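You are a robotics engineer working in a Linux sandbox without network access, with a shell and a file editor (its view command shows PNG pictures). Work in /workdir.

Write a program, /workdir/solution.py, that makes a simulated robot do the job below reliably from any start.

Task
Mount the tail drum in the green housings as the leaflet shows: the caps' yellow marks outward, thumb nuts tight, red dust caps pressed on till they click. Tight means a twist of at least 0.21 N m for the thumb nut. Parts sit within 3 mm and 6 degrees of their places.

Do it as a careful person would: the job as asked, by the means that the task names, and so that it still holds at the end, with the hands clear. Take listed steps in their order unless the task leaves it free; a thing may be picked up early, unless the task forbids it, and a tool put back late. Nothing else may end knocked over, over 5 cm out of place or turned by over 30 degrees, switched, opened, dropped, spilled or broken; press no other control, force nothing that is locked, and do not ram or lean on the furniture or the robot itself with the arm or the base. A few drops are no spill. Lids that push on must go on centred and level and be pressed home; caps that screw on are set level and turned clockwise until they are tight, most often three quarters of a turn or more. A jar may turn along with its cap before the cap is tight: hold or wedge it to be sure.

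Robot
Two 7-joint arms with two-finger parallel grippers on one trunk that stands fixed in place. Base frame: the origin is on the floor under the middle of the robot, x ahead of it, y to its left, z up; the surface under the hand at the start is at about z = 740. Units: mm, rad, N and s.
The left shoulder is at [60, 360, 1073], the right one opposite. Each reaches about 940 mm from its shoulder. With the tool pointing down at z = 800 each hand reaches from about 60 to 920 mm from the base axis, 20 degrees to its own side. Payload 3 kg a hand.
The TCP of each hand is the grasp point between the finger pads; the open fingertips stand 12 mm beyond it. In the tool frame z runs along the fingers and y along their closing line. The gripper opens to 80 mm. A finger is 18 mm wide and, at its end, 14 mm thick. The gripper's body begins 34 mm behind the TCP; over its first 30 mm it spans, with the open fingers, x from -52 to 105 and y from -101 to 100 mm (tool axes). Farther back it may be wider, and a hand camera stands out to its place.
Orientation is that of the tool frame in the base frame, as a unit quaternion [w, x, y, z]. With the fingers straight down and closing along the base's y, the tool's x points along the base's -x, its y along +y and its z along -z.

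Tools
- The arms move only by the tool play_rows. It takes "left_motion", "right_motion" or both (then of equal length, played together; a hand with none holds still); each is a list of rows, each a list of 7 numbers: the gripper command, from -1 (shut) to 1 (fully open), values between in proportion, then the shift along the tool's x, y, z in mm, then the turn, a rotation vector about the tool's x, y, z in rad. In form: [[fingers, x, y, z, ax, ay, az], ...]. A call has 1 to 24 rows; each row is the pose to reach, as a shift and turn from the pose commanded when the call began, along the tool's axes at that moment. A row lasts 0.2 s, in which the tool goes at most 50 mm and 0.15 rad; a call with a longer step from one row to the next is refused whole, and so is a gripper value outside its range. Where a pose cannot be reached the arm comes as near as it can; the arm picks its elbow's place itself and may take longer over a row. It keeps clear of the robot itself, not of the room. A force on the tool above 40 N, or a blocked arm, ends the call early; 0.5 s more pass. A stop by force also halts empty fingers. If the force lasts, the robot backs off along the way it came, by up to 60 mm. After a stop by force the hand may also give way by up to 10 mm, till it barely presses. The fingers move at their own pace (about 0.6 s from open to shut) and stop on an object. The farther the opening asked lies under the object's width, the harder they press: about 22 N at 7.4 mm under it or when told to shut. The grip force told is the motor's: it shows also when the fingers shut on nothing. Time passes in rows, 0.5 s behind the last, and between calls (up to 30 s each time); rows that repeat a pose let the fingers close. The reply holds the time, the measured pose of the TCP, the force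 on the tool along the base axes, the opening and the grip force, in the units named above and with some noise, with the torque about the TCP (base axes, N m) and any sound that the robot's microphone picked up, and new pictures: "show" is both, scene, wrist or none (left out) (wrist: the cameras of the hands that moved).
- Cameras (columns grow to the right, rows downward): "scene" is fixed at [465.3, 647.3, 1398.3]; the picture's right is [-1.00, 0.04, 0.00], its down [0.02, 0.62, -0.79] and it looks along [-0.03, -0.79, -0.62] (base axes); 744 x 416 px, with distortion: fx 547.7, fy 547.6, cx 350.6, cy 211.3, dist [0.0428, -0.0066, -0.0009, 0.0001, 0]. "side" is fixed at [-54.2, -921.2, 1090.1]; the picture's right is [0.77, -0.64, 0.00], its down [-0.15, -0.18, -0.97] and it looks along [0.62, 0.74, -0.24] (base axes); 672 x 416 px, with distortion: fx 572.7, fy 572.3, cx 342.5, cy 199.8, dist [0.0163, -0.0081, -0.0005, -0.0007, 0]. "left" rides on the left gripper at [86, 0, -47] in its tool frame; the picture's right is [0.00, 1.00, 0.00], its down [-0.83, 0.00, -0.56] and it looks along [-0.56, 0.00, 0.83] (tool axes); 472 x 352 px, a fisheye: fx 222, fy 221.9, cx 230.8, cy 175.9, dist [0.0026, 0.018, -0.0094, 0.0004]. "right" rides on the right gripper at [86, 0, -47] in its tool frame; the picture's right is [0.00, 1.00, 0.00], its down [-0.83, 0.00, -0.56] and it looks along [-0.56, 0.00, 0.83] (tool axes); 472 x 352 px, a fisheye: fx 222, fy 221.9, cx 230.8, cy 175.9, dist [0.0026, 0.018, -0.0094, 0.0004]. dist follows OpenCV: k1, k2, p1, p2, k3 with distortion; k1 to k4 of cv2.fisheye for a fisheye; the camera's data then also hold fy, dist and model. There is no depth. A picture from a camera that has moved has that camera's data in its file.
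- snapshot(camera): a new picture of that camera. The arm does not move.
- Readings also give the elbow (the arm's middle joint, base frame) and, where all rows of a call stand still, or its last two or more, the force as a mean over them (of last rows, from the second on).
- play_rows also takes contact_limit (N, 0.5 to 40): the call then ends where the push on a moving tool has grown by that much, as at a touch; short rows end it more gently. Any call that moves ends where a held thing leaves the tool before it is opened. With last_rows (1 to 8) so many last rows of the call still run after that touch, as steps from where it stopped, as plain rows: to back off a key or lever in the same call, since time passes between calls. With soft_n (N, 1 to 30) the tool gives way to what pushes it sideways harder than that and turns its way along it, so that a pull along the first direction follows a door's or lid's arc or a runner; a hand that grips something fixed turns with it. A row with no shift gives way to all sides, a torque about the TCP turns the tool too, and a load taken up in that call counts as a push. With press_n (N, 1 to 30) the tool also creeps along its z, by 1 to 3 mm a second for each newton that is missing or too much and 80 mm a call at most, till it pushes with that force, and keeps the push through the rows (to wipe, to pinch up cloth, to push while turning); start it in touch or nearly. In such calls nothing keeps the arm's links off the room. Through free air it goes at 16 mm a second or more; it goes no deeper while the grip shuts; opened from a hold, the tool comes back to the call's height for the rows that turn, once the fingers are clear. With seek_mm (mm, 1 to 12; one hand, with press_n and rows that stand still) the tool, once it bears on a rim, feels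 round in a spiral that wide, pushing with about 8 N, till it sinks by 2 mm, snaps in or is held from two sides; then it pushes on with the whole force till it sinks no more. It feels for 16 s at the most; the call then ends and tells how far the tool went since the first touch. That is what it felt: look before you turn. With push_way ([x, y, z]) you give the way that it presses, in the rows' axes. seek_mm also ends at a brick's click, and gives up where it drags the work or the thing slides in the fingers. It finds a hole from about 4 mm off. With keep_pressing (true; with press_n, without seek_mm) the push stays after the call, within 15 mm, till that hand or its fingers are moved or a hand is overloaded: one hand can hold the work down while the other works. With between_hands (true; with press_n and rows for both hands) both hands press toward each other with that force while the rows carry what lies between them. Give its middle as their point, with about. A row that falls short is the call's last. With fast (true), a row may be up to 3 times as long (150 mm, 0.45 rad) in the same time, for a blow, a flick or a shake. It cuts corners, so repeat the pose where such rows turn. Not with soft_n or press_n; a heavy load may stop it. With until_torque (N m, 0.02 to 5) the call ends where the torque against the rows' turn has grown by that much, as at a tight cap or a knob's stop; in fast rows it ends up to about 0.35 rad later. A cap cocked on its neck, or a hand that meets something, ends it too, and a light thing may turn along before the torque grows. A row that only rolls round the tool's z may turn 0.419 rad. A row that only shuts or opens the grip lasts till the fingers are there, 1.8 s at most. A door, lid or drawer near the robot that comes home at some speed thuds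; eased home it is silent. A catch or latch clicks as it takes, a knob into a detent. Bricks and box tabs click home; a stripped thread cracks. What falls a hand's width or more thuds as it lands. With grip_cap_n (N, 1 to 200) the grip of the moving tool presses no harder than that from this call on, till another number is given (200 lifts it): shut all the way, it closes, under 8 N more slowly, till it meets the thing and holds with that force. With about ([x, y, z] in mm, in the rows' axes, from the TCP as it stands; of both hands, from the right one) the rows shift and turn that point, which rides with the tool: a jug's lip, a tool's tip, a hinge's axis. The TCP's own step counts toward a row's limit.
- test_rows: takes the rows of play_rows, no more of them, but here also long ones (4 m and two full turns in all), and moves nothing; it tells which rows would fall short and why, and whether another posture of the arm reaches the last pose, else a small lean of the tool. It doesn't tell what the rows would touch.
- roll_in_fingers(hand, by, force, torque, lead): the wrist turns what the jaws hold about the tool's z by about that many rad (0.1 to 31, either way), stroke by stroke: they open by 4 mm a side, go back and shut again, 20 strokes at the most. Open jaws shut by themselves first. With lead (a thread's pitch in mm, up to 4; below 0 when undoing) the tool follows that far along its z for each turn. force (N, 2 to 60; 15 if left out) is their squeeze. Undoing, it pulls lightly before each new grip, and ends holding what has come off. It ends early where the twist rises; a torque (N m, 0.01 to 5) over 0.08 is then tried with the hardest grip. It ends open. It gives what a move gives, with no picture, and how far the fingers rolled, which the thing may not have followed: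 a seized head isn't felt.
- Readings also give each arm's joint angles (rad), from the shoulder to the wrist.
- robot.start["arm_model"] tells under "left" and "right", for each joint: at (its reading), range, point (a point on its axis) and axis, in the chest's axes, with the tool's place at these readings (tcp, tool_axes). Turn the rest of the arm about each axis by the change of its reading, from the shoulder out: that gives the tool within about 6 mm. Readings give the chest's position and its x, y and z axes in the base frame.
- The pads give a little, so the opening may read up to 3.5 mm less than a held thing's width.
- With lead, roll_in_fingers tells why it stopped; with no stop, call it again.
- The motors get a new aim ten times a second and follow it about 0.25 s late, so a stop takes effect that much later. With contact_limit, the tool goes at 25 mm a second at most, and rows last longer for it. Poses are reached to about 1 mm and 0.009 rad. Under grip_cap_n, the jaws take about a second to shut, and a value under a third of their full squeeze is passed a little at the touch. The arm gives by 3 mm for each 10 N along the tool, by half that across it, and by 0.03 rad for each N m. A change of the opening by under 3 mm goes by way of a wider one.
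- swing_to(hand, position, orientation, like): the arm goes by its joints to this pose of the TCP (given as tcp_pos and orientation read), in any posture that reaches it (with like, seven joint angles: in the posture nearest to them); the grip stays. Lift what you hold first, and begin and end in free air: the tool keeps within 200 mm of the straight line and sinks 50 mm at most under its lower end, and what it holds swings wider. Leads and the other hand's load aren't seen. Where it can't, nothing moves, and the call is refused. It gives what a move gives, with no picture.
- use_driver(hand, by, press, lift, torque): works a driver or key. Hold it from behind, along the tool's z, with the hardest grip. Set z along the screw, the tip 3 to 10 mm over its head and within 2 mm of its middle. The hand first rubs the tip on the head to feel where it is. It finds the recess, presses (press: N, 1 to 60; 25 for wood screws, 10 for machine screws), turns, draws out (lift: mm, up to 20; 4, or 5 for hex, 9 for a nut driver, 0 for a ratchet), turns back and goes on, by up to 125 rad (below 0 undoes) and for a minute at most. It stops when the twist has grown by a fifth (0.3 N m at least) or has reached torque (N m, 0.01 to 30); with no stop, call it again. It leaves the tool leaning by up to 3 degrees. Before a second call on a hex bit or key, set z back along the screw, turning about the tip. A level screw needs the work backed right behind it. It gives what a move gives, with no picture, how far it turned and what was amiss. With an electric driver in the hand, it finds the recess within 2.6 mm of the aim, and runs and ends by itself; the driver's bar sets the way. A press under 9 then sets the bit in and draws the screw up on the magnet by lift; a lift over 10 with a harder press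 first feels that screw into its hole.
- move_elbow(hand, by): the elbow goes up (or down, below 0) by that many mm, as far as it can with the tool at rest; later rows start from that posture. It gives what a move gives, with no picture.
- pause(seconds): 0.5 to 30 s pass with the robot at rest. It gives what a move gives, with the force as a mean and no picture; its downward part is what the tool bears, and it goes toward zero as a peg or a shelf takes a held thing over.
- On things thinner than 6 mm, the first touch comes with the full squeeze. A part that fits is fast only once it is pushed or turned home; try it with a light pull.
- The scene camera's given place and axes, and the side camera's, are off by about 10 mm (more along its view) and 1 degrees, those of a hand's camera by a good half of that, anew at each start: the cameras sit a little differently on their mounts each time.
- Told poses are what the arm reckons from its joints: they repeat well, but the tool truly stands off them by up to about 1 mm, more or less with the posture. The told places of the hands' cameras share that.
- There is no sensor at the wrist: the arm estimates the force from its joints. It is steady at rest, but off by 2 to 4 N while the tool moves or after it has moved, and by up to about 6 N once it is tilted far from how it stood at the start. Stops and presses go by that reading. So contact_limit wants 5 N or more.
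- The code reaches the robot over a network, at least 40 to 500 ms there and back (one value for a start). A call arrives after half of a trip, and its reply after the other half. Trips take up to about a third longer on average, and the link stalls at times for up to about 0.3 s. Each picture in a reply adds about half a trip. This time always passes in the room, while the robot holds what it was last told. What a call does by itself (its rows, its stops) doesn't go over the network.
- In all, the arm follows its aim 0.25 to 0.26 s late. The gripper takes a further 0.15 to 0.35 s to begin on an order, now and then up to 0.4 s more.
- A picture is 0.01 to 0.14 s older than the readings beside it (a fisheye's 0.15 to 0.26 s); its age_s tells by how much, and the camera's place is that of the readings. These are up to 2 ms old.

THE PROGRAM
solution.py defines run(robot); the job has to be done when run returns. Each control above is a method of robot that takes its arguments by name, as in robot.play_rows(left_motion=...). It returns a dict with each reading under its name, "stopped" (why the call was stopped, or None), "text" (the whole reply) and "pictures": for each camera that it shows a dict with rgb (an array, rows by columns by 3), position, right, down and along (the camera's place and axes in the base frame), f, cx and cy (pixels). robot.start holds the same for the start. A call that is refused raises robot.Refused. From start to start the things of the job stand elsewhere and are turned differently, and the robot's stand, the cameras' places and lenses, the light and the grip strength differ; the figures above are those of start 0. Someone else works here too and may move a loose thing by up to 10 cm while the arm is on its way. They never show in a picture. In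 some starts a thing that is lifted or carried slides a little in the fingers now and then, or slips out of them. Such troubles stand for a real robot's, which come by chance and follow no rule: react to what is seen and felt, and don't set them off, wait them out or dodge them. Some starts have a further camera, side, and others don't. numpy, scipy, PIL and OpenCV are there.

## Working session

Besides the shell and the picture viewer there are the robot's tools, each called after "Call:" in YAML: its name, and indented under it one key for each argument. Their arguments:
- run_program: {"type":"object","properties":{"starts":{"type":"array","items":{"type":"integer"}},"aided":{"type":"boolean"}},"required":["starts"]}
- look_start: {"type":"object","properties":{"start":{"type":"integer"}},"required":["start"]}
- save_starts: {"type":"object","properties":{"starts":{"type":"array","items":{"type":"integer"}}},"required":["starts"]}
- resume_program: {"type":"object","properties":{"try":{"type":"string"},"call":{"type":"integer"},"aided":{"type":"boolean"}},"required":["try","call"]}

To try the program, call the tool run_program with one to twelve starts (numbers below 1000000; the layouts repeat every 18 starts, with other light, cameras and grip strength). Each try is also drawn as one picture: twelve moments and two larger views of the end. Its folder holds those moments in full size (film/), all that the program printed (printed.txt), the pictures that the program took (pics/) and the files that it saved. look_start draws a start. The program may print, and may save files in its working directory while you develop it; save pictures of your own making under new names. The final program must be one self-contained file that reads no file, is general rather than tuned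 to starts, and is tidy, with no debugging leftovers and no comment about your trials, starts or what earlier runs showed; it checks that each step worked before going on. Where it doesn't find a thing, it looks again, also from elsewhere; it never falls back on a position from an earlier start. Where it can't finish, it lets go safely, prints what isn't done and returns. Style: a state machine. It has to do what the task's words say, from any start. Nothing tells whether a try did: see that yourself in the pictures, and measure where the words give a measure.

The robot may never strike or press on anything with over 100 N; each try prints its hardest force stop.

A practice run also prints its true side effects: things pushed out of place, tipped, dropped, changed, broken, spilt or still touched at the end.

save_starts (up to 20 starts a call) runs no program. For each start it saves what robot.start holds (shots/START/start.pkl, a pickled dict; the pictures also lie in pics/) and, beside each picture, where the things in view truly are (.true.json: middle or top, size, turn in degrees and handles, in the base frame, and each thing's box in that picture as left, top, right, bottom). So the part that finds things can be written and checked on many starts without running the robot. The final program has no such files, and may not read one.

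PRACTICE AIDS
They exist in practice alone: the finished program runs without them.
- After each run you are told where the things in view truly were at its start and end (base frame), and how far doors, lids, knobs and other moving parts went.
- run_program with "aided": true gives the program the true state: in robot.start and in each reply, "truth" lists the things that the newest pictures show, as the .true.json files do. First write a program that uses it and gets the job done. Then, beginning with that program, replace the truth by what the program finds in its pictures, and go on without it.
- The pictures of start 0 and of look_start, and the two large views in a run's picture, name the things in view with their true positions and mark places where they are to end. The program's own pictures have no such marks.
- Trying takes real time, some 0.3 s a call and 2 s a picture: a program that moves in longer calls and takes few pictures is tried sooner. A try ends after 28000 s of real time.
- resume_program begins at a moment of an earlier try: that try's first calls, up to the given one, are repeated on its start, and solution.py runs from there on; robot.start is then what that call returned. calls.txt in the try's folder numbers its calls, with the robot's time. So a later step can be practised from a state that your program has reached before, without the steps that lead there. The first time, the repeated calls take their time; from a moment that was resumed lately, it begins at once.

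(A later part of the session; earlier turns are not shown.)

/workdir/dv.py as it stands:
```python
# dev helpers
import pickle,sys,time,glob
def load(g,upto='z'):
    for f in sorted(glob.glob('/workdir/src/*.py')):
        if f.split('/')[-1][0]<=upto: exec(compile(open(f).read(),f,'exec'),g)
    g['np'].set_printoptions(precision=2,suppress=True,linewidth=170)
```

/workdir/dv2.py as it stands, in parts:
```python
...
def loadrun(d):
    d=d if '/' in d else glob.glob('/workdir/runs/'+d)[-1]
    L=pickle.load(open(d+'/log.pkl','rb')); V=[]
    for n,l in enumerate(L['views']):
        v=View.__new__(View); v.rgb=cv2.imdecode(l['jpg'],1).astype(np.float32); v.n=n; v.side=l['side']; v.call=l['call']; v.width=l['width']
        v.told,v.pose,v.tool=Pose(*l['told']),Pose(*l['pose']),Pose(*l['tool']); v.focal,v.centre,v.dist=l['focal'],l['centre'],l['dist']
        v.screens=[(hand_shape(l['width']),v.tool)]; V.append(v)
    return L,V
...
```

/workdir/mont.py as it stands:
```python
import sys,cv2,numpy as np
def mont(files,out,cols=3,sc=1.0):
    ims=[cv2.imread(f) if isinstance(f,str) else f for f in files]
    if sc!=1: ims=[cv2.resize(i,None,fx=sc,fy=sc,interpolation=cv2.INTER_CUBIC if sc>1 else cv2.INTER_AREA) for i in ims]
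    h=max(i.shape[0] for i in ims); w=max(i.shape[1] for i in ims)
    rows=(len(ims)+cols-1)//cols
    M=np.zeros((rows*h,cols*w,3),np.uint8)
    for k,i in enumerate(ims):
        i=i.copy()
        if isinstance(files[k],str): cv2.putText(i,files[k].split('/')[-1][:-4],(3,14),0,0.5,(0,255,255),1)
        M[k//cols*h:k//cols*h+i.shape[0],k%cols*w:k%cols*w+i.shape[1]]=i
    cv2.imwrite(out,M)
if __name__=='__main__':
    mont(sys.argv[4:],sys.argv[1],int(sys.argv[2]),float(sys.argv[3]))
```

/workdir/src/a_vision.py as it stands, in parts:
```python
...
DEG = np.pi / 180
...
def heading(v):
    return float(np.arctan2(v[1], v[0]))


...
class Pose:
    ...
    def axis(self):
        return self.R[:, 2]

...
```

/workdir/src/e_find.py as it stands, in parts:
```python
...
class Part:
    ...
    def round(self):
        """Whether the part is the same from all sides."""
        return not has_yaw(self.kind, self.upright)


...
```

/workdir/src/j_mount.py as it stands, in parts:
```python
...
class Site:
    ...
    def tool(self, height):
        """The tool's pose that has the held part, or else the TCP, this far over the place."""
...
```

```bash
cd /workdir && python -c "
import pickle,numpy as np
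s=pickle.load(open('shots/0/start.pkl','rb'))
import pprint
pprint.pprint(s['arm_model'],width=200)
print(s['left_joint angles'],s['left_elbow'])
"; grep -h '^STATE' runs/026_start*/printed.txt | grep -E 'SEAT|SHAFT' | cut -c1-100
```

```text
{'left': {'at': [0.53058, 0.34662, 0.13823, 1.5516, -0.04957, 1.24686, 0.67701],
          'axis': [[0.0, 0.0, -1.0], [0.506, 0.8625, 0.0], [-0.293, 0.1719, -0.9405], [0.613, 0.7887, -0.0468], [-0.7393, 0.5934, 0.3183], [0.626, 0.7798, 0.0002], [-0.0001, -0.0002, 1.0]],
          'point': [[60.0, 360.0, 0.0], [60.0, 360.0, 0.0], [152.6, 305.7, 297.2], [213.1, 257.0, 269.5], [520.0, 15.9, 225.3], [520.0, 15.9, 225.3], [588.6, -39.2, 118.3]],
          'range': [[-2.86234, 2.86234], [-1.72788, 1.72788], [-2.86234, 2.86234], [0.10472, 3.03687], [-2.86234, 2.86234], [-0.57596, 3.12414], [-3.64774, 2.07694]],
          'slides': [False, False, False, False, False, False, False],
          'tcp': [588.6, -39.2, 18.3],
          'tool_axes': [[-1.0, -0.0006, -0.0001], [-0.0006, 1.0, 0.0002], [0.0001, 0.0002, -1.0]]},
 'right': {'at': [-0.06912, -0.49131, 0.01449, 2.66302, 0.00698, 0.96866, -0.06039],
           'axis': [[0.0, 0.0, 1.0], [0.069, 0.9976, 0.0], [-0.4707, 0.0326, 0.8817], [0.0563, 0.9984, -0.0068], [0.8233, -0.0503, -0.5654], [0.0602, 0.9982, -0.0011], [0.0011, -0.0012, -1.0]],
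           'point': [[60.0, -360.0, 0.0], [60.0, -360.0, 0.0], [-88.7, -349.7, 278.6], [-16.1, -353.5, 317.5], [346.6, -375.0, 168.5], [346.6, -375.0, 168.5], [434.6, -380.4, 61.6]],
           'range': [[-2.86234, 2.86234], [-1.72788, 1.72788], [-2.86234, 2.86234], [0.10472, 3.03687], [-2.86234, 2.86234], [-0.57596, 3.12414], [-3.64774, 2.07694]],
           'slides': [False, False, False, False, False, False, False],
           'tcp': [434.7, -380.5, -38.4],
           'tool_axes': [[-1.0, -0.0002, -0.0011], [-0.0002, 1.0, -0.0012], [0.0011, -0.0012, -1.0]]}}
[0.531, 0.347, 0.138, 1.552, -0.049, 1.246, 0.677] [212.9, 257.0, 1341.9]
STATE SHAFT t200 call 73 j [[-0.7, 1.0, 1.2], [-0.3, -0.6, -0.0]]
STATE SEAT t520 call 219 j [[-0.7, 1.0, 1.2], [-0.2, 0.7, 0.4]]
STATE SHAFT t157 call 57 j [[-0.2, 0.3, 0.6], [0.1, -0.7, -0.4]]
STATE SEAT t458 call 211 j [[-0.2, 0.3, 0.5], [0.3, 0.4, -0.1]]
STATE SHAFT t147 call 61 j [[-0.5, 0.5, 0.9], [0.2, -0.7, -0.4]]
STATE SEAT t355 call 175 j [[-0.1, 0.2, 0.8], [0.1, 0.1, -0.1]]
STATE SHAFT t121 call 49 j [[-0.2, 0.4, 0.6], [0.1, -0.6, -0.3]]
STATE SEAT t337 call 168 j [[-0.2, 0.3, 0.6], [0.2, 0.4, -0.1]]
STATE SHAFT t130 call 47 j [[-0.4, 0.4, 0.8], [-0.0, -0.6, -0.2]]
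STATE SEAT t350 call 152 j [[-0.4, 0.4, 0.8], [0.2, 0.4, -0.1]]
STATE SHAFT t96 call 34 j [[2.1, -1.7, -1.8], [-0.2, -0.6, -0.0]]
STATE SEAT t297 call 138 j [[2.2, -1.6, -1.7], [-0.1, 0.4, 0.3]]
STATE SEAT t317 call 147 j [[2.6, -1.3, -1.6], [-0.6, -0.3, 0.3]]
STATE SEAT t332 call 155 j [[2.6, -1.3, -1.5], [-0.7, -0.6, 0.3]]
STATE SEAT t348 call 163 j [[2.6, -1.3, -1.5], [-0.8, -0.4, 0.5]]
STATE SEAT t365 call 172 j [[2.6, -1.2, -1.5], [-0.2, -0.3, -0.1]]
STATE SHAFT t167 call 74 j [[-0.8, 0.9, 1.3], [0.1, -0.7, -0.4]]
STATE SEAT t395 call 202 j [[-0.8, 0.9, 1.3], [-0.3, 0.4, 0.5]]
STATE SHAFT t125 call 49 j [[-0.2, 0.4, 0.6], [-0.2, -0.6, -0.1]]
STATE SEAT t323 call 156 j [[-0.3, 0.4, 0.6], [0.4, 0.4, -0.3]]
STATE SHAFT t175 call 60 j [[-0.3, 0.4, 0.7], [0.2, -0.7, -0.5]]
STATE SEAT t446 call 181 j [[-0.3, 0.4, 0.7], [0.5, 0.4, -0.4]]
STATE SHAFT t107 call 36 j [[-0.1, 0.4, 0.5], [-0.2, -0.6, -0.1]]
STATE SEAT t376 call 164 j [[-0.1, 0.4, 0.5], [-0.3, 0.5, 0.4]]
```

```bash
cd /workdir && python - <<'E'
import json,glob
for s in range(18):
    f=glob.glob(f'shots/{s}/**/*scene*.true.json',recursive=True)
    t=json.load(open(f[0]))
    t=t if isinstance(t,list) else t.get('things',t)
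    print(s,' '.join('%s(%d,%d)'%(x['name'].split()[-1][:4],*(x.get('centre') or x.get('top'))[:2]) for x in t))
E
```

```text
0 drum(415,-58) shaf(408,-218) spac(476,193) bear(320,-119) disc(396,107) cap(602,172) spac(603,-478) bear(497,-475) disc(383,-445) cap(700,-442) cap(326,173) nut(426,36) nut(588,34) cap(669,-208) nut(556,-302) nut(490,-380)
1 drum(658,234) shaf(594,-57) spac(773,347) bear(473,292) disc(535,189) cap(782,156) spac(665,-437) bear(715,-344) disc(559,-285) cap(695,-239) cap(695,297) nut(735,279) nut(674,349) cap(516,-410) nut(828,-405) nut(774,-347)
2 drum(602,426) shaf(452,-20) spac(362,353) bear(375,90) disc(404,238) cap(675,283) spac(469,-327) bear(367,42) disc(470,-250) cap(741,-217) cap(581,214) nut(716,156) nut(713,-12) cap(655,-197) nut(566,-263) nut(383,-283)
3 drum(558,420) shaf(319,9) spac(622,292) bear(471,337) disc(439,262) cap(514,299) spac(733,-204) bear(419,-167) disc(330,-279) cap(538,-214) cap(460,215) nut(337,273) nut(641,162) cap(754,-196) nut(440,-236) nut(640,49)
4 drum(514,255) shaf(400,-90) spac(477,114) bear(423,139) disc(360,156) cap(625,191) spac(357,-353) bear(574,-281) disc(429,-318) cap(585,-391) cap(463,-107) nut(686,289) nut(334,97) cap(738,-310) nut(336,-245) nut(662,-101)
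5 drum(531,256) shaf(369,-44) spac(416,201) bear(456,111) disc(410,245) cap(640,218) spac(687,-182) bear(354,-386) disc(419,-295) cap(526,-195) cap(483,222) nut(347,377) nut(672,7) cap(623,-177) nut(612,-254) nut(690,-112)
6 drum(638,287) shaf(363,57) spac(433,223) bear(556,449) disc(376,331) cap(279,357) spac(310,-111) bear(270,-9) disc(334,-269) cap(469,-163) cap(484,250) nut(484,290) nut(636,76) cap(623,-75) nut(531,-157) nut(622,24)
7 drum(381,14) shaf(362,-145) spac(615,83) bear(336,273) disc(410,145) cap(420,97) spac(597,-415) bear(340,-362) disc(410,-405) cap(537,-305) cap(449,9) nut(562,188) nut(538,269) cap(345,-267) nut(438,-475) nut(675,-117)
8 drum(583,290) shaf(414,-109) spac(687,126) bear(360,265) disc(410,195) cap(519,181) spac(351,-221) bear(342,-143) disc(410,-339) cap(602,-198) cap(450,125) nut(673,194) nut(505,274) cap(668,-30) nut(436,-397) nut(513,-303)
9 drum(525,301) shaf(426,-72) spac(645,259) bear(359,343) disc(410,167) cap(528,173) spac(426,-438) bear(428,-203) disc(354,-371) cap(327,-170) cap(333,256) nut(674,307) nut(669,126) cap(397,-401) nut(606,-193) nut(669,-184)
10 drum(411,145) shaf(400,-15) spac(372,322) bear(506,360) disc(400,226) cap(608,303) spac(519,-358) bear(494,-164) disc(354,-294) cap(427,-366) cap(532,236) nut(347,335) nut(675,186) cap(328,-39) nut(604,-305) nut(662,5)
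11 drum(411,219) shaf(343,-162) spac(602,221) bear(593,129) disc(353,74) cap(487,75) spac(375,-301) bear(285,-482) disc(355,-442) cap(477,-403) cap(371,228) nut(350,232) nut(522,225) cap(454,-271) nut(627,-110) nut(289,-327)
12 drum(494,183) shaf(338,-97) spac(344,341) bear(484,296) disc(360,195) cap(421,289) spac(631,-50) bear(531,-403) disc(341,-335) cap(498,-238) cap(450,112) nut(573,202) nut(283,180) cap(416,-202) nut(264,-171) nut(650,-285)
13 drum(461,111) shaf(474,-48) spac(665,331) bear(452,381) disc(463,243) cap(640,207) spac(390,-82) bear(585,-313) disc(485,-352) cap(604,-171) cap(593,379) nut(782,247) nut(724,96) cap(468,-194) nut(602,-266) nut(674,-200)
14 drum(367,45) shaf(383,-114) spac(548,262) bear(413,237) disc(348,139) cap(528,141) spac(536,-454) bear(287,-36) disc(350,-349) cap(500,-318) cap(611,56) nut(291,65) nut(329,303) cap(272,-78) nut(337,-418) nut(281,-254)
15 drum(551,322) shaf(337,-3) spac(283,304) bear(481,291) disc(372,253) cap(574,232) spac(459,-297) bear(462,-173) disc(351,-256) cap(622,-238) cap(535,430) nut(339,467) nut(445,265) cap(410,-38) nut(510,-102) nut(614,-146)
16 drum(380,129) shaf(377,-31) spac(343,376) bear(522,284) disc(430,277) cap(577,374) spac(542,-345) bear(366,-181) disc(521,-265) cap(680,-302) cap(467,-10) nut(667,144) nut(565,178) cap(708,70) nut(417,-344) nut(721,-223)
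17 drum(530,129) shaf(525,-31) spac(567,249) bear(438,133) disc(499,212) cap(760,329) spac(654,-154) bear(469,-258) disc(498,-343) cap(843,-293) cap(600,382) nut(609,328) nut(424,254) cap(517,-192) nut(600,-171) nut(653,-292)
```

```bash
cd /workdir && for d in runs/02[2-6]_*; do grep -v '^ *$' $d/printed.txt | grep -v '^   truth' | grep -B3 -A0 -E 'TROUBLE.*(slipped|left the tool)' | cut -c1-190 | sed "s|^|${d#runs/} |" | grep -v -E 'looking round again|STATE RECOVER|row 1 .*held thing'; done | head -60
```

```text
026_start19 FERRY put down bearing [ 484.48 -178.64  760.01]
026_start19 pick left drum cost 0.1 True [657.56 233.55 768.11] moved [ 1.19  0.54 -0.  ] merit 0.67 w 55.4 [-0.12  0.    1.76] t127
026_start19    [48 t130] play_rows stopped in row 11 (left hand): the held thing left the tool ['heard: thud']
026_start19 TROUBLE While taking up the drum: the drum slipped out of the fingers. t130 call 48 views 34
026_start19 --
026_start19 pick right spacer cost 0.3 False [ 600.62 -432.19  753.11] moved [-0.18 -0.21  0.04] merit 0.50 w 35.5 None t275
026_start19 UNREACHABLE right [ 600.62 -432.19  755.32] right (row 13: joint 7 at its end (1 is at the shoulder); short by 4.0 mm and 0.646 rad; another posture of the arm reaches the last pose)
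026_start19 pick right spacer cost 1.7 False [ 600.62 -432.19  753.11] moved [0. 0. 0.] merit 0.50 w 35.5 None t275
026_start19 TROUBLE While putting on the spacers and bearings: the spacer slipped out of the fingers. t288 call 114 views 65
026_start24    find v100 right disc [-0.15  0.26 -0.15] 0.86
026_start24 STATE CAPS t432 call 219 j [[-0.4, -0.6, 0.1], [0.5, 0.4, 0.2]]
026_start24    [226 t448] play_rows stopped in row 4 (left hand): the force on the tool passed its limit at 40 N (the readings are from after the stop) []
026_start24 TROUBLE While fitting the caps: the cap slipped out of the fingers. t448 call 226 views 103
026_start31    base v107 [609.77  19.9  783.31] -0.12 0.60 2
026_start31    find v107 right cap [-0.95 -0.52 -0.52] 0.77
026_start31 STATE NUTS t494 call 242 j [[0.1, 0.8, 0.7], [0.3, -0.7, -0.6]]
026_start31 TROUBLE While fitting and tightening the thumb nuts: the nut slipped out of the fingers. t508 call 248 views 110
```

```bash
cd /workdir && for d in runs/026_*; do echo "== $d"; grep -E '^(pick|FERRY|UNREACH|AGAIN)' $d/printed.txt | sed -E 's/ merit.* t/ t/; s/ +/ /g' | grep -E 'False|FERRY|UNREACH|AGAIN' | cut -c1-170 ; done | head -90
```

```text
== runs/026_start19
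FERRY put down spacer [ 484.59 -250.14 753.72]
FERRY put down bearing [ 484.48 -178.64 760.01]
FERRY put down spacer [ 604.56 -429.65 753.07]
AGAIN spacer [ 604.56 -429.65 753.07] -> (array([ 600.8 , -431.97, 753.07]), array([-0.87, 0.5 , -0. ]), 0.49)
pick right spacer cost 0.4 False [ 600.8 -431.97 753.07] moved [-3.76 -2.32 0. ] t262
pick right spacer cost 0.3 False [ 600.62 -432.19 753.11] moved [-0.18 -0.21 0.04] t275
UNREACHABLE right [ 600.62 -432.19 755.32] right (row 13: joint 7 at its end (1 is at the shoulder); short by 4.0 mm and 0.646 rad; another posture of the arm reaches the
pick right spacer cost 1.7 False [ 600.62 -432.19 753.11] moved [0. 0. 0.] t275
FERRY put down spacer [ 770.22 -429.65 752.9 ]
AGAIN spacer [ 770.22 -429.65 752.9 ] -> (array([ 775.3 , -424.84, 753.11]), array([-0.51, 0.86, 0. ]), 0.59)
pick right spacer cost 0.8 False [ 775.3 -424.84 753.11] moved [5.08 4.81 0.22] t344
UNREACHABLE left [672.63 349.12 756. ] left (row 13: joint 7 at its end (1 is at the shoulder); short by 6.0 mm and 2.443 rad; another posture of the arm reaches the last
pick left nut cost 3.4 False [672.63 349.12 747.5 ] moved [0. 0. 0.] t930
== runs/026_start20
FERRY put down spacer [ 542.29 -210.02 753.55]
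AGAIN spacer [ 471.26 -326.8 752.89] -> (array([ 518.6 , -304.42, 753.07]), array([0.84, 0.54, 0. ]), 0.56)
pick right spacer cost 1.9 False [ 518.6 -304.42 753.07] moved [47.34 22.38 0.18] t97
AGAIN spacer [ 518.6 -304.42 753.07] -> (array([ 529.04, -300.76, 753.11]), array([-0.85, -0.53, -0. ]), 0.61)
pick right spacer cost 1.4 False [ 529.04 -300.76 753.11] moved [10.44 3.66 0.05] t110
FERRY put down spacer [ 638.54 -328.41 753.42]
pick right spacer cost 1.1 False [ 640.39 -325.67 753.47] moved [1.86 2.74 0.05] t219
UNREACHABLE right [ 640.39 -325.67 755.67] right (row 13: joint 7 at its end (1 is at the shoulder); short by 6.0 mm and 0.89 rad; another posture of the arm reaches the 
pick right spacer cost 1.4 False [ 640.39 -325.67 753.47] moved [0. 0. 0.] t219
FERRY put down spacer [ 578.36 -328.79 753.96]
pick right spacer cost 1.1 False [ 577.39 -330.64 753.96] moved [-0.97 -1.84 0. ] t255
UNREACHABLE right [ 577.39 -330.64 756.09] right (row 13: joint 7 at its end (1 is at the shoulder); short by 6.0 mm and 0.82 rad; another posture of the arm reaches the 
pick right spacer cost 2.2 False [ 577.39 -330.64 753.96] moved [0. 0. 0.] t255
FERRY put down spacer [ 757.52 -328.86 753.31]
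FERRY put down spacer [ 710.11 -318.03 753.49]
FERRY put down nut [495.94 247.55 747.46]
pick left nut cost 10.8 False [715.74 157.31 747.59] moved [-0.12 0.82 0.01] t1387
FERRY put down nut [ 556.05 -196.5 748.88]
FERRY put down dust cap [ 398.87 -233.31 748.67]
== runs/026_start21
FERRY put down spacer [ 478.43 -187.11 753.55]
FERRY put down spacer [ 622.76 -330.06 753.11]
FERRY put down bearing [ 622.05 -150.12 750.52]
pick right spacer cost 0.2 False [ 622.25 -333. 753.17] moved [-0.51 -2.94 0.06] t197
AGAIN bearing [ 622.05 -150.12 750.52] -> (array([ 624.95, -148.65, 747. ]), array([-0., -0., 1.]), 0.54)
pick right bearing cost 0.0 False [ 624.95 -148.65 747. ] moved [ 2.9 1.47 -3.52] t318
FERRY put down nut [ 478.72 -184.67 747.68]
FERRY put down nut [ 431.6 -163.21 748.4 ]
== runs/026_start24
FERRY put down spacer [ 418.71 -258.37 753.83]
FERRY put down bearing [ 539.63 -221.15 760.02]
FERRY put down spacer [ 456.03 -329.27 753.79]
UNREACHABLE right [279.47 357.33 768.01] right (row 19: the arm would meet the other arm; short by 43.0 mm and 0.07 rad; another posture of the arm reaches the last pose)
pick right cap cost 5.1 False [279.47 357.33 740.01] moved [0. 0. 0.] t500
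UNREACHABLE right [279.47 357.33 768.01] right (row 13: the arm would meet the robot's body; short by 7.0 mm and 0.855 rad; another posture of the arm reaches the last po
pick right cap cost 6.8 False [279.47 357.33 740.01] moved [0. 0. 0.] t500
UNREACHABLE right [279.47 357.33 768.01] right (row 19: the arm would meet the other arm; short by 43.0 mm and 0.07 rad; another posture of the arm reaches the last pose)
pick right cap cost 10.1 False [279.47 357.33 740.01] moved [0. 0. 0.] t500
UNREACHABLE right [279.47 357.33 768.01] right (row 13: the arm would meet the robot's body; short by 7.0 mm and 0.855 rad; another posture of the arm reaches the last po
pick right cap cost 11.8 False [279.47 357.33 740.01] moved [0. 0. 0.] t500
== runs/026_start26
FERRY put down spacer [ 478.61 -251.22 753.76]
FERRY put down bearing [333.62 -70.89 760.02]
UNREACHABLE right [333.62 -70.89 760.02] right (row 17: joint 5 at its end (1 is at the shoulder); short by 1.0 mm and 2.217 rad; another posture of the arm reaches the l
pick right bearing cost 0.6 False [333.62 -70.89 760.02] moved [0. 0. 0.] t314
AGAIN cap [ 601.29 -198.78 739.83] -> (array([ 671.25, -199.04, 739.89]), array([ 0., -0., 1.]), 0.44)
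pick right cap cost 3.4 False [ 671.25 -199.04 739.89] moved [69.96 -0.26 0.06] t555
FERRY put down dust cap [ 489.4 -251.35 747.69]
== runs/026_start29
FERRY put down spacer [646.23 -37.64 753.26]
== runs/026_start30
pick left spacer cost 1.8 False [343.73 341.89 753.06] moved [ 0.51 -0.13 -0.04] t64
UNREACHABLE left [343.73 341.89 757.77] left (row 15: joint 2, 7 at its end (1 is at the shoulder); short by 6.0 mm and 0.82 rad; another posture of the arm reaches the l
pick left spacer cost 2.8 False [343.73 341.89 753.06] moved [0. 0. 0.] t68
FERRY put down spacer [ 430.39 -249.26 753.75]
FERRY put down spacer [ 454.68 -428.7 752.99]
FERRY put down bearing [ 634.38 -129.15 760.39]
AGAIN spacer [ 454.68 -428.7 752.99] -> (array([ 450.75, -420.98, 753.03]), array([-0.86, -0.51, -0. ]), 0.56)
pick right spacer cost 1.0 False [ 450.75 -420.98 753.03] moved [-3.93 7.73 0.04] t258
pick right spacer cost 0.6 False [ 451.14 -420.76 753.1 ] moved [0.39 0.22 0.07] t269
FERRY put down spacer [ 656.95 -429.01 752.72]
UNREACHABLE left [572.91 202.33 755.95] left (row 12: joint 2, 7 at its end (1 is at the shoulder); short by 7.0 mm and 2.164 rad; another posture of the arm reaches the 
pick left nut cost 0.2 False [572.91 202.33 747.45] moved [0. 0. 0.] t779
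UNREACHABLE right [282.76 180.41 756.11] right (row 12: the arm would meet the robot's body; short by 12.0 mm and 2.67 rad; another posture of the arm reaches the last po
pick right nut cost 0.0 False [282.76 180.41 747.61] moved [0. 0. 0.] t1232
FERRY put down dust cap [ 430.85 -248.45 748.19]
== runs/026_start31
FERRY put down spacer [ 517.46 -235.99 752.46]
FERRY put down bearing [ 397.35 -200.31 759.46]
FERRY put down nut [ 517.7 -235.07 747.87]
== runs/026_start33
pick right spacer cost 1.5 False [ 458.37 -295.99 752.91] moved [-0.64 0.13 0.01] t76
AGAIN spacer [ 458.37 -295.99 752.91] -> (array([ 511.05, -257.49, 753. ]), array([-0.71, -0.7 , -0. ]), 0.64)
pick right spacer cost 1.5 False [ 511.05 -257.49 753. ] moved [52.67 38.5 0.09] t88
FERRY put down spacer [ 428.61 -233.33 752.76]
```

```bash
cd /workdir && grep -v '^ *$' runs/026_start31/printed.txt | grep -A7 -E 'TROUBLE.*nut slipped' | sed -E 's/(drum|shaft|spacer|bearing|disc|cap)\([^)]*\)[0-9.]* ?//g' | cut -c1-330; sed -n 243,250p runs/026_start31/calls.txt; grep -v '^ *$' runs/026_start19/printed.txt | grep -A6 -E 'TROUBLE.*(spacer|drum) slipped' | sed -E 's/(nut|shaft|bearing|disc|cap)\([^)]*\)[0-9.]* ?//g' | cut -c1-250; sed -n 109,115p runs/026_start19/calls.txt; grep -c SLID runs/026*/printed.txt; grep -h SLID runs/026*/printed.txt | cut -c1-150
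```

```text
TROUBLE While fitting and tightening the thumb nuts: the nut slipped out of the fingers. t508 call 248 views 110
   truth nut(783,247,747|43,0) nut(724,96,747|142,0) nut(602,-266,747|1,0) nut(674,-200,747|176,0)
STATE RECOVER t508 call 248 j [[-0.0, 1.0, 0.2], [0.3, -0.7, -0.6]]
   [249 t508] play_rows stopped in row 1 (left hand): the held thing left the tool []
TROUBLE While looking round again: a move was stopped in row 1 (left hand): the held thing left the tool; the commanded pose is now the measured one. t508 call 249 views 110
   truth nut(783,247,747|43,0) nut(724,96,747|142,0) nut(602,-266,747|1,0) nut(674,-200,747|176,0)
STATE RECOVER t508 call 249 j [[-0.0, 1.0, 0.2], [0.3, -0.7, -0.6]]
stock [608.56  19.9  784.12] nut(721,96,747)0.61 nut(600,-265,747)0.58 nut(780,247,747)0.57 nut(673,-199,747)0.53 dust dust 
243 495.0 s test_rows
244 499.7 s play_rows
245 500.8 s play_rows
246 504.6 s play_rows
247 506.2 s play_rows
248 507.6 s play_rows
249 508.5 s play_rows
250 510.1 s play_rows
TROUBLE While taking up the drum: the drum slipped out of the fingers. t130 call 48 views 34
   truth drum(657,237,768|160,4) spacer(483,-253,753|-60,13) spacer(665,-437,753|65,0) 
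STATE RECOVER t130 call 48 j [[-0.4, 0.4, 0.6], [-0.3, -0.6, 0.0]]
stock [708.07 -30.06 784.18] drum(656,236,767)0.70 spacer(480,-253,752)0.59 spacer(664,-437,752)0.54 dust dust 
STATE DRUM t143 call 53 j [[-0.1, 0.5, 0.7], [-0.3, 0.3, 0.3]]
pick right spacer cost 1.2 True [ 482.05 -252.84  753.01] moved [1.41 0.66 0.02] merit 0.53 w 25.2 [0.8  0.   3.87] t168
   hold v44 spacer  [0.8  0.   3.87] firm [-0.04  0.2  -0.04] free [ 0.01  0.24 -0.09] ax [ 0.01 -0.    0.  ] 0.52
--
TROUBLE While putting on the spacers and bearings: the spacer slipped out of the fingers. t288 call 114 views 65
   truth drum(599,-2,984|180,94) spacer(602,-432,753|-30,13) spacer(656,-451,753|79,90) 
STATE RECOVER t288 call 114 j [[-0.7, 1.0, 1.2], [-0.3, 0.6, 0.2]]
   [115 t290] play_rows stopped in row 1 (right hand): the held thing left the tool []
TROUBLE While looking round again: a move was stopped in row 1 (right hand): the held thing left the tool; the commanded pose is now the measured one. t290 call 115 views 65
   truth drum(598,-2,984|-180,94) spacer(602,-432,753|-30,13) spacer(656,-451,753|86,90) 
STATE RECOVER t290 call 115 j [[-0.7, 1.0, 1.2], [-0.3, 0.6, 0.2]]
109 275.5 s test_rows
110 280.0 s play_rows
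111 281.3 s play_rows
112 285.1 s play_rows
113 286.9 s play_rows
114 288.5 s play_rows
115 289.5 s play_rows
runs/026_start19/printed.txt:1
runs/026_start20/printed.txt:0
runs/026_start21/printed.txt:1
runs/026_start24/printed.txt:0
runs/026_start26/printed.txt:1
runs/026_start29/printed.txt:1
runs/026_start30/printed.txt:2
runs/026_start31/printed.txt:0
runs/026_start33/printed.txt:3
runs/026_start35/printed.txt:1
   hold v158 nut SLID [-0.01 -0.    8.92] firm [-0.06  0.58  2.23] free [-0.19  0.61  2.32] ax [-0.62  0.    0.  ] 0.70
   hold v34 bearing SLID [0.31 0.   8.34] firm [ 0.02 -0.49  2.13] free [ 0.33 -0.47  1.91] ax [-13.95  -0.01   1.73] 0.52
   hold v34 drum SLID [0.84 0.   1.62] firm [-0.23  0.01  2.01] free [-0.24  0.01  2.01] ax [-0.    0.01 -0.13] 0.68
   hold v53 spacer SLID [-0.13  0.    2.43] firm [0.16 0.03 2.31] free [ 2.29 -0.06  0.04] ax [-0.02  0.   -1.23] 0.71
   hold v34 spacer SLID [-1.57 -0.    4.7 ] firm [0.   0.92 0.31] free [0.06 0.99 0.24] ax [-0. -0.  0.] 0.61
   hold v91 bearing SLID [0.67 0.   5.77] firm [0.11 0.51 1.73] free [1.91 0.82 0.02] ax [-0.03  0.   -1.7 ] 0.70
   hold v63 spacer SLID [-2.67 -0.   13.03] firm [-0.02  0.73  0.14] free [-0.03  0.77  0.16] ax [ 0. -0.  0.] 0.56
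   hold v163 dust cap SLID [-5.34  0.    8.35] firm [-0.06  0.01  4.37] free [-1.1   0.02  5.17] ax [23.27 -0.   17.47] 0.62
   hold v166 dust cap SLID [-0.21 -0.    6.68] firm [-0.16  1.22  1.61] free [-2.79  0.81  3.18] ax [-27.09   0.01  -5.68] 0.75
   hold v79 bearing SLID [-1.29  0.    6.48] firm [-0.2   0.77  2.59] free [-0.64  0.78  2.91] ax [ 0.   -0.02  0.22] 0.70
```

```bash
cd /workdir && cat src/e_find.py
```

```text
# ---------------------------------------------------------------- finding things

COUNTS = {"drum": 1, "shaft": 1, "spacer": 2, "bearing": 2, "disc": 2, "cap": 2, "nut": 4, "dust cap": 2}
TINTS = {"drum": "black", "shaft": "grey", "spacer": "brass", "bearing": "steel", "disc": "blue",
         "cap": "green", "nut": "brass", "dust cap": "red"}
# How a part can rest: the height of its origin over the bench, and whether its z is upright.
RESTS = {
    "drum": ((28, False), (46.5, False)),
    "shaft": ((28, False), (8, False)),
    "spacer": ((13, False), (12.5, True)),
    "bearing": ((20, False), (7, True)),
    "disc": ((40, False), (4, True)),
    "cap": ((0, True),),
    "nut": ((7.5, True),),
    "dust cap": ((8, True),),
}
CELL = 3.0
FAN = np.array([level(angle)[:2] for angle in np.arange(20) * np.pi / 10])


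@dataclass(eq=False)
class Part:
    """A part of the kit where it was last seen."""
    kind: str
    pose: Pose
    merit: float = 1.0

    @property
    def shape(self):
        return SHAPES[self.kind]

    @property
    def upright(self):
        return abs(self.pose.axis[2]) > 0.7

    @property
    def round(self):
        """Whether the part is the same from all sides."""
        return not has_yaw(self.kind, self.upright)


def resting(kind, spot, height, upright, yaw):
    place = [spot[0], spot[1], BENCH + height]
    return Pose(place, turn(yaw * EZ)) if upright else Pose.along(place, level(yaw))


def floor_grid(centre, half):
    xs, ys = (c + np.arange(-h, h + 1, CELL) for c, h in zip(centre, half))
    return np.stack([*np.meshgrid(xs, ys, indexing="ij"), np.full((len(xs), len(ys)), BENCH)], -1)


def plan_view(views, points, tints):
    """The tints at the points as the views agree on them, the nearer views counting more."""
    total, weights = np.zeros((*points.shape[:-1], len(tints))), np.full(points.shape[:-1], 1e-3)
    for view in views:
        pixels = view.project(points)
        weight = sample(view.clear, pixels) * (250 / np.linalg.norm(points - view.pose.p, axis=-1).clip(200)) ** 4
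        total += weight[..., None] * np.stack([sample(view.tints[tint], pixels) for tint in tints], -1)
        weights += weight
    return np.moveaxis(total / weights[..., None], -1, 0).astype(np.float32)


def best_views(views, point, count=4):
    """The nearest views that show this place."""
    around = point + np.array([[0, 0, 0], [12, 0, 0], [-12, 0, 0], [0, 12, 0], [0, -12, 0]])
    showing = [view for view in views if sample(view.clear, view.project(around)).mean() > 0.7]
    showing.sort(key=lambda view: norm(view.pose.p - point))
    return [view for view in showing[:count] if norm(view.pose.p - point) < 1.6 * norm(showing[0].pose.p - point)]


def outline(pixels, margin):
    """Evenly spread points on the convex outline of each set of pixels, moved out by the margin."""
    corners = np.take_along_axis(pixels, (pixels @ FAN.T).argmax(1)[..., None], 1) + margin * FAN
    corners = np.concatenate([corners, corners[:, :1]], 1)
    run = np.linalg.norm(np.diff(corners, axis=1, prepend=corners[:, :1]), axis=-1).cumsum(1)
    lanes = 2 * np.arange(len(pixels))[:, None]
    known, wanted = (run / run[:, -1:] + lanes).ravel(), np.arange(0.5, 40) / 40 + lanes
    return np.stack([np.interp(wanted, known, corners[..., k].ravel()) for k in (0, 1)], -1)


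def colour_match(kind, poses, views):
    """For each pose: how much more of the part's colour lies in its outline than round it, and the wood round it."""
    points = np.array([pose(SHAPES[kind].core) for pose in poses])
    sums = np.zeros((5, len(poses)))
    for view in views:
        pixels = view.project(points)
        around = outline(pixels, 1.5 + 3 * view.focal[0] / norm(view.pose.p - poses[0].p))
        inner, outer = sample(view.clear, pixels), sample(view.clear, around)
        own = view.tints[TINTS[kind]]
        sums += [(sample(own, pixels) * inner).sum(1), inner.sum(1), (sample(own, around) * outer).sum(1),
                 (sample(view.tints["wood"], around) * outer).sum(1), outer.sum(1)]
    return sums[0] / (sums[1] + 3) - sums[2] / (sums[4] + 1), sums[3] / (sums[4] + 1)


def has_yaw(kind, upright):
    return kind == "cap" or not upright


def footprint_peaks(kind, rest, grid, views):
    """Places and yaws at which the part's footprint matches its colour in the plan view, the best first."""
    own = plan_view(views, grid + EZ * (rest[0] or FLANGE), [TINTS[kind]])[0]
    shape = SHAPES[kind]
    reach = CELL * (np.abs(shape.core).max() // CELL + 6)
    window = floor_grid((0, 0), (reach, reach)) + EZ * (rest[0] or FLANGE - 3)
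    yaws, scores = np.arange(0, 180, 7.5) * DEG if has_yaw(kind, rest[1]) else [0.0], []
    for yaw in yaws:
        gap = shape.gap(resting(kind, (0, 0), *rest, yaw).inv(window))
        inner, outer = ramp(gap, 1.5, -1.5), ramp(gap, 2, 5) * ramp(gap, 14, 11)
        scores.append(cv2.filter2D(own, -1, (inner / inner.sum() - outer / outer.sum()).astype(np.float32)))
    score, turned = np.max(scores, 0), np.argmax(scores, 0)
    peaks = map(tuple, np.argwhere((score == ndimage.maximum_filter(score, 9)) & (score > 0.12)))
    return [(grid[peak], yaws[turned[peak]]) for peak in sorted(peaks, key=lambda peak: -score[peak])]


def slide_onto(kind, rest, spot, yaw, views):
    """The resting pose near this spot and yaw whose outline best holds the part's colour."""
    yaws = (0, -1, 1) if has_yaw(kind, rest[1]) else (0,)
    moves = np.array(list(itertools.product((0, -1, 1), (0, -1, 1), yaws))) * [3, 3, 8 * DEG]
    state = np.array([spot[0], spot[1], yaw])
    for share in (1, 0.7, 0.5, 0.3):
        trials = state + moves * share
        poses = [resting(kind, trial, *rest, trial[2]) for trial in trials]
        contrast, wood = colour_match(kind, poses, views)
        best = contrast.argmax()
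        state = trials[best]
    return poses[best], contrast[best] * ramp(wood[best], 0, 0.6)


def marks_outward(pose, views):
    """The cap's pose, turned end for end if its yellow marks are on the other side."""
    strip = np.array([[x, 13.7, FLANGE] for x in (-54, -46, -38, -30, 30, 38, 46, 54)])
    options = [pose, Pose(pose.p, pose.R @ turn(np.pi * EZ))]
    return max(options, key=lambda option: plan_view(views, option(strip), ["brass"]).mean())


def fit_resting(kind, guess, views, off=3.0):
    """Fits a part that rests at a known height."""
    upright = abs(guess.axis[2]) > 0.7
    if kind == "cap":
        guess = marks_outward(guess, views)
    swing = 0.01 if upright and kind != "cap" else 2.5 * off
    reaches = [reach for reach in (9, 7, 5, 4, 3, 2, 1.5, 1.5) if reach < 2 * off]
    return fit(SHAPES[kind], guess, views, [off, off, 0.4, 0.3, 0.3, swing], reaches=reaches)


def appraise(kind, guess, views, off=3.0):
    """The part as fitted near the guess, with a merit from its colour and its edges."""
    result = fit_resting(kind, guess, views, off)
    contrast, wood = colour_match(kind, [result.pose], views)
    return Part(kind, result.pose, float(np.sqrt(max(contrast[0], 0) * ramp(wood[0], 0, 0.6)) * result.support))


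def find_parts(kind, views, centre, half, ignore=lambda spot: False):
    """Parts of one kind in a rectangle of the bench, the likeliest first."""
    grid, found = floor_grid(centre, half), []
    for rest in RESTS[kind]:
        trials = []
        for spot, yaw in [peak for peak in footprint_peaks(kind, rest, grid, views) if not ignore(peak[0])][:24]:
            near = best_views(views, spot + EZ * rest[0])
            if near:
                trials.append((*slide_onto(kind, rest, spot, yaw, near), yaw, near))
        for pose, colour, yaw, near in sorted(trials, key=lambda trial: -trial[1])[:2 * COUNTS[kind] + 4]:
            if colour > 0.1:
                guesses = [pose]
                if kind in ("spacer", "bearing") and not rest[1]:
                    guesses += [slide_onto(kind, rest, pose.p, yaw + k * 36 * DEG, near)[0] for k in range(1, 5)]
                found += [appraise(kind, guess, near) for guess in guesses]
    return distinct(found)


def distinct(parts):
    """The parts without the poorer of any two that would fill the same room."""
    kept = []
    for part in sorted(parts, key=lambda part: -part.merit):
        points = part.pose(part.shape.core)
        if not any(np.mean(other.shape.gap(other.pose.inv(points)) < 3) > 0.2 for other in kept):
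            kept.append(part)
    return kept


def best_pattern(views, grid, yaws, pattern):
    """The score and pose at which a pattern best matches the plan view; pattern(x, y) gives tints with their areas."""
    window, best = floor_grid((0, 0), (261, 261)), (0, None)
    plans = plan_view(views, grid, [tint for tint, _ in pattern(0, 0)])
    for yaw in yaws:
        x, y, _ = np.moveaxis(window @ turn(yaw * EZ), -1, 0)
        score = np.prod([cv2.filter2D(plan, -1, area.astype(np.float32) / area.sum())
                         for plan, (_, area) in zip(plans, pattern(x, np.abs(y)))], 0)
        if score.max() > best[0]:
            best = score.max(), Pose(grid.reshape(-1, 3)[score.argmax()], turn(yaw * EZ))
    return best


def find_base(views):
    """The base plate with its two housings, its y toward the robot's left."""
    score, place = best_pattern(views, floor_grid((550, 0), (400, 500)) + EZ * (AXIS_HEIGHT - 8), np.arange(-88, 90, 4) * DEG,
                                lambda x, y: [("green", (abs(x) < 58) & (abs(y - HOUSING_Y) < 16)), ("grey", (abs(x) < 45) & (y < 35))])
    if score < 0.3:
        return None
    near = best_views(views, place.p, 6)
    return fit(BASE, place.shifted(8 * EZ), near, [6, 6, 0.5, 0.2, 0.2, 4], reaches=(8, 6, 4, 3, 2, 1.5))


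def find_leaflet(views, base):
    """The pose of the leaflet that stands behind the base, or None."""
    def foot(x, y):
        return [("grey", (abs(x - 18) < 15) & (y < 205)), ("wood", (abs(x + 18) < 15) & (y < 205)),
                ("wood", (abs(x - 12) < 12) & (abs(y - 238) < 14))]
    score, place = best_pattern(views, floor_grid(base.p[:2] + [200, 0], (160, 400)), np.arange(-30, 31, 2) * DEG, foot)
    if score < 0.15:
        return None
    return fit(LEAFLET, place @ Pose(R=turn(LEAFLET_LEAN * EY)), views, [8, 12, 0.3, 0.1, 0.5, 2], place.R,
               reaches=(8, 6, 4, 3, 2)).pose
```

```bash
cd /workdir && cat s1.py | head -30; cat dv2.py | head -40; for r in 19 20 30; do grep -v '^ *$' runs/026_start$r/printed.txt | grep -B3 -E 'pick (right|left) spacer.*False.*moved \[ ?-?[01]\.' | grep -v -E 'STATE|truth' | cut -c1-170; done | head -50
```

```text
from dv import *; load(globals()); exec(open('/workdir/dv2.py').read())
L,V=loadrun(sys.argv[1]); ims=[]
for i in eval(sys.argv[2]):
    v=V[i]; im=(255*(v.rgb/255)**0.8).astype(np.uint8)[:,:,::-1]; x0,y0,x1,y1=eval(sys.argv[3]); s=float(sys.argv[4])
    im=cv2.resize(im[y0:y1,x0:x1],None,fx=s,fy=s,interpolation=cv2.INTER_CUBIC); cv2.putText(im,f'{i}{v.side[0]} c{v.call}',(3,14),0,0.5,(0,255,255),1); ims.append(im)
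mont(ims,'/workdir/v/a.png',int(sys.argv[5]))
from mont import mont
def R_of(q): return Rotation.from_quat([q[1],q[2],q[3],q[0]]).as_matrix()
def overlay(view,items,zoom=None,size=420,gam=0.8):
    """items: (shape,pose); zoom: (centre3d, half mm)"""
    im=(255*(view.rgb/255)**gam).astype(np.uint8)[:,:,::-1]
    if zoom is not None:
        c=view.project(zoom[0]); h=zoom[1]*222/norm(np.array(zoom[0])-view.pose.p); s=size/(2*h); o=c-h; W=H=size
    else: s=size/352; o=np.zeros(2); W,H=int(472*s),size
    im=cv2.warpAffine(im,np.array([[s,0,-o[0]*s],[0,s,-o[1]*s]]),(W,H),flags=cv2.INTER_CUBIC)
    for k,(sh,po) in enumerate(items):
        P,_=shown_edges(sh,po,view)
        for q in (view.project(P)-o)*s: cv2.circle(im,(int(q[0]*8),int(q[1]*8)),7,[(255,255,0),(255,0,255),(0,255,0),(0,0,255)][k%4],-1,cv2.LINE_AA,3)
    return im
def views0():
    sys.path.insert(0,'/workdir')
    V,_=pickle.load(open('/workdir/v/views0.pkl','rb')); out=[]
    for v in V:
        w=View(v.pic); w.pose=Pose(v.p,v.R); out.append(w)
    return out
def shapefit(make,p0,guess,views,spread,axes=np.eye(3),step=0.2,rounds=4):
    """fit shape parameters together with the pose (dev)"""
    p=np.array(p0,float); pose=guess
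    for r in range(rounds):
        pose=fit(make(*p),pose if r else guess,views,spread,axes).pose
        sh=make(*p); J=[];O=[];T=[]
        from scipy.spatial import cKDTree
        for v in views:
            P,Tn=shown_edges(sh,pose,v)
            if len(P)<8: continue
            n,o,s=seek_edges(v,P,Tn,2.5); px=v.project(P); cols=[]
            for k in range(len(p)):
                q=p.copy(); q[k]+=0.02; P2,_=shown_edges(make(*q),pose,v)
                d,i=cKDTree(P2).query(P); cols.append(np.where(d<0.1,((v.project(P2[i])-px)*n).sum(1)/0.02,0))
            pull=np.stack([((v.project(P+0.1*e)-px)*n).sum(1) for e in np.eye(3)],1)*10
            J.append(np.hstack([np.array(cols).T,pull@axes,np.cross(P-pose.p,pull)@axes*DEG])); O.append(o); T.append(np.tanh(s/.06)**2)
        J=np.vstack(J);O=np.concatenate(O);T=np.concatenate(T); x=np.zeros(J.shape[1])
        pr=np.diag(np.concatenate([np.full(len(p),.3),10/np.array(spread,float)**2]))
        for _ in range(5):
            w=T/(1+((O-J@x)/.8)**2)**2; x=np.linalg.solve(J.T*w@J+pr,J.T*w@O)
        p+=x[:len(p)]
pick right spacer cost 0.4 False [ 600.8  -431.97  753.07] moved [-3.76 -2.32  0.  ] merit 0.49 w 35.5 None t262
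   [104 t270] play_rows stopped in row 14 (right hand): TOUCH []
   [106 t273] play_rows stopped in row 3 (right hand): TOUCH []
pick right spacer cost 0.3 False [ 600.62 -432.19  753.11] moved [-0.18 -0.21  0.04] merit 0.50 w 35.5 None t275
UNREACHABLE right [ 600.62 -432.19  755.32] right (row 13: joint 7 at its end (1 is at the shoulder); short by 4.0 mm and 0.646 rad; another posture of the arm reaches th
pick right spacer cost 1.7 False [ 600.62 -432.19  753.11] moved [0. 0. 0.] merit 0.50 w 35.5 None t275
   near v49 0.75 shaft -8.0
   [84 t215] play_rows stopped in row 15 (right hand): TOUCH []
   [86 t217] play_rows stopped in row 4 (right hand): TOUCH []
pick right spacer cost 1.1 False [ 640.39 -325.67  753.47] moved [1.86 2.74 0.05] merit 0.50 w 35.3 None t219
UNREACHABLE right [ 640.39 -325.67  755.67] right (row 13: joint 7 at its end (1 is at the shoulder); short by 6.0 mm and 0.89 rad; another posture of the arm reaches the
pick right spacer cost 1.4 False [ 640.39 -325.67  753.47] moved [0. 0. 0.] merit 0.50 w 35.3 None t219
--
FERRY put down spacer [ 578.36 -328.79  753.96]
   [104 t251] play_rows stopped in row 15 (right hand): TOUCH []
   [106 t254] play_rows stopped in row 3 (right hand): TOUCH []
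pick right spacer cost 1.1 False [ 577.39 -330.64  753.96] moved [-0.97 -1.84  0.  ] merit 0.50 w 35.3 None t255
UNREACHABLE right [ 577.39 -330.64  756.09] right (row 13: joint 7 at its end (1 is at the shoulder); short by 6.0 mm and 0.82 rad; another posture of the arm reaches the
pick right spacer cost 2.2 False [ 577.39 -330.64  753.96] moved [0. 0. 0.] merit 0.50 w 35.3 None t255
   [19 t60] play_rows stopped in row 12 (left hand): TOUCH []
   [21 t62] play_rows stopped in row 3 (left hand): TOUCH []
pick left spacer cost 1.8 False [343.73 341.89 753.06] moved [ 0.51 -0.13 -0.04] merit 0.56 w 34.3 None t64
   [24 t68] swing_to  []
UNREACHABLE left [343.73 341.89 757.77] left (row 15: joint 2, 7 at its end (1 is at the shoulder); short by 6.0 mm and 0.82 rad; another posture of the arm reaches the l
pick left spacer cost 2.8 False [343.73 341.89 753.06] moved [0. 0. 0.] merit 0.56 w 34.3 None t68
--
pick right spacer cost 1.0 False [ 450.75 -420.98  753.03] moved [-3.93  7.73  0.04] merit 0.56 w 35.1 None t258
   [126 t266] play_rows stopped in row 14 (right hand): TOUCH []
   [128 t268] play_rows stopped in row 3 (right hand): TOUCH []
pick right spacer cost 0.6 False [ 451.14 -420.76  753.1 ] moved [0.39 0.22 0.07] merit 0.58 w 35.1 None t269
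```

```bash
cd /workdir && cat > tmp1.py <<'E'
from dv import *; load(globals()); exec(open('/workdir/dv2.py').read())
ims=[]
for run,c0,c1 in (('026_start19',101,108),('026_start20',81,88),('026_start30',16,23),('026_start30',123,130)):
    L,V=loadrun(run)
    vs=[(i,v) for i,v in enumerate(V) if c0<=v.call<=c1]
    for i,v in vs: print(run,i,v.side,v.call,v.tool.p.round(1),v.tool.axis.round(2),round(heading(-v.tool.R[:,0])/DEG))
    for i,v in vs[-2:]:
        im=(255*(v.rgb/255)**0.8).astype(np.uint8)[:,:,::-1].copy(); cv2.putText(im,f'{run} {i}',(3,14),0,0.5,(0,255,255),1); ims.append(im)
mont(ims,'/workdir/v/a.png',4)
E
python tmp1.py
```

```text
026_start19 60 right 102 [ 601.  -432.9  826.5] [ 0. -0. -1.] -30
026_start19 61 right 104 [ 600.1 -433.3  761. ] [ 0. -0. -1.] -30
026_start19 62 right 106 [ 599.8 -433.5  761.1] [ 0. -0. -1.] -30
026_start20 50 right 82 [ 639.3 -326.6  823.7] [ 0.  0. -1.] -30
026_start20 51 right 84 [ 640.8 -324.3  760.3] [ 0.   -0.01 -1.  ] -31
026_start20 52 right 86 [ 641.3 -324.1  759.8] [-0.   -0.01 -1.  ] -31
026_start30 26 left 17 [355.  365.3 821.8] [-0.17 -0.34 -0.93] -117
026_start30 27 left 19 [345.7 346.4 768.5] [-0.17 -0.32 -0.93] -117
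026_start30 28 left 21 [345.6 346.9 768.5] [-0.17 -0.32 -0.93] -117
026_start30 62 right 124 [ 452.  -421.5  825.3] [ 0.  0. -1.] 31
026_start30 63 right 126 [ 451.5 -420.8  761.2] [ 0.01 -0.   -1.  ] 30
026_start30 64 right 128 [ 451.3 -420.6  761.2] [ 0. -0. -1.] 30
```

View /workdir/v/a.png

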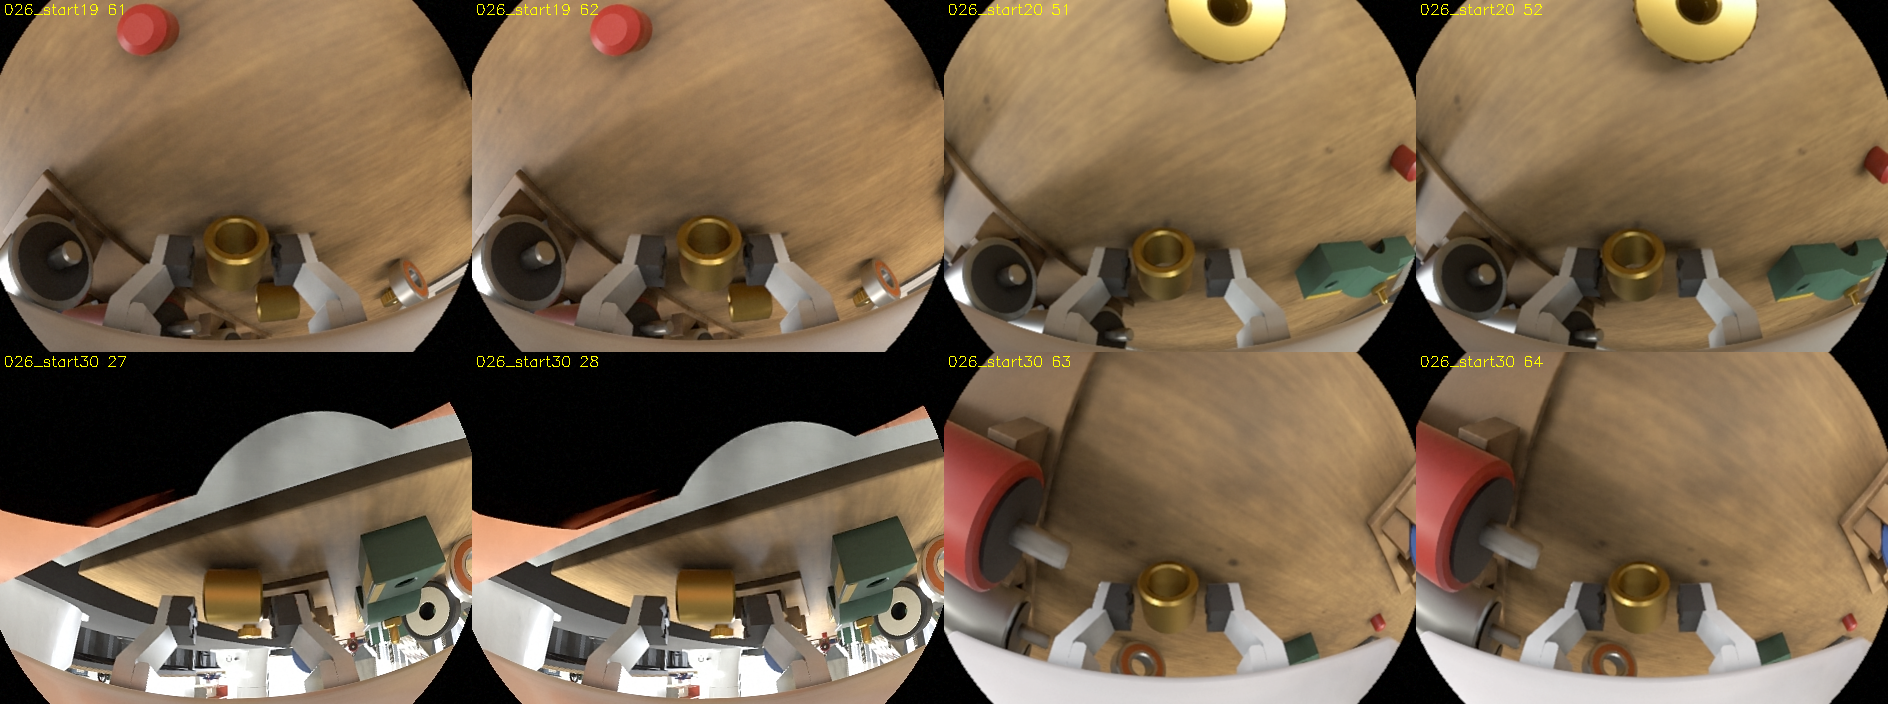

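```bash
cd /workdir && cat > tmp1.py <<'E'
import cv2,glob,numpy as np
from mont import mont
ims=[cv2.resize(cv2.imread(glob.glob(f'shots/{s}/pics/*scene.png')[0]),None,fx=.85,fy=.85) for s in (0,1,2,6,11,12)]
mont(ims,'/workdir/v/a.png',3)
E
python tmp1.py; sed -n 1,110p src/a_vision.py | grep -n -A22 'def tints'; grep -n -A8 'def bare_wood' src/a_vision.py
```

```text
161:    def bare_wood(self):
162-        return self.tints["wood"] * self.clear
163-
164-    def _stretch(self, angle):
165-        a, k = angle * angle, self.dist
166-        return 1 + a * (k[0] + a * (k[1] + a * (k[2] + a * k[3])))
167-
168-    def project(self, points):
169-        q = (np.asarray(points, float) - self.pose.p) @ self.pose.R
```

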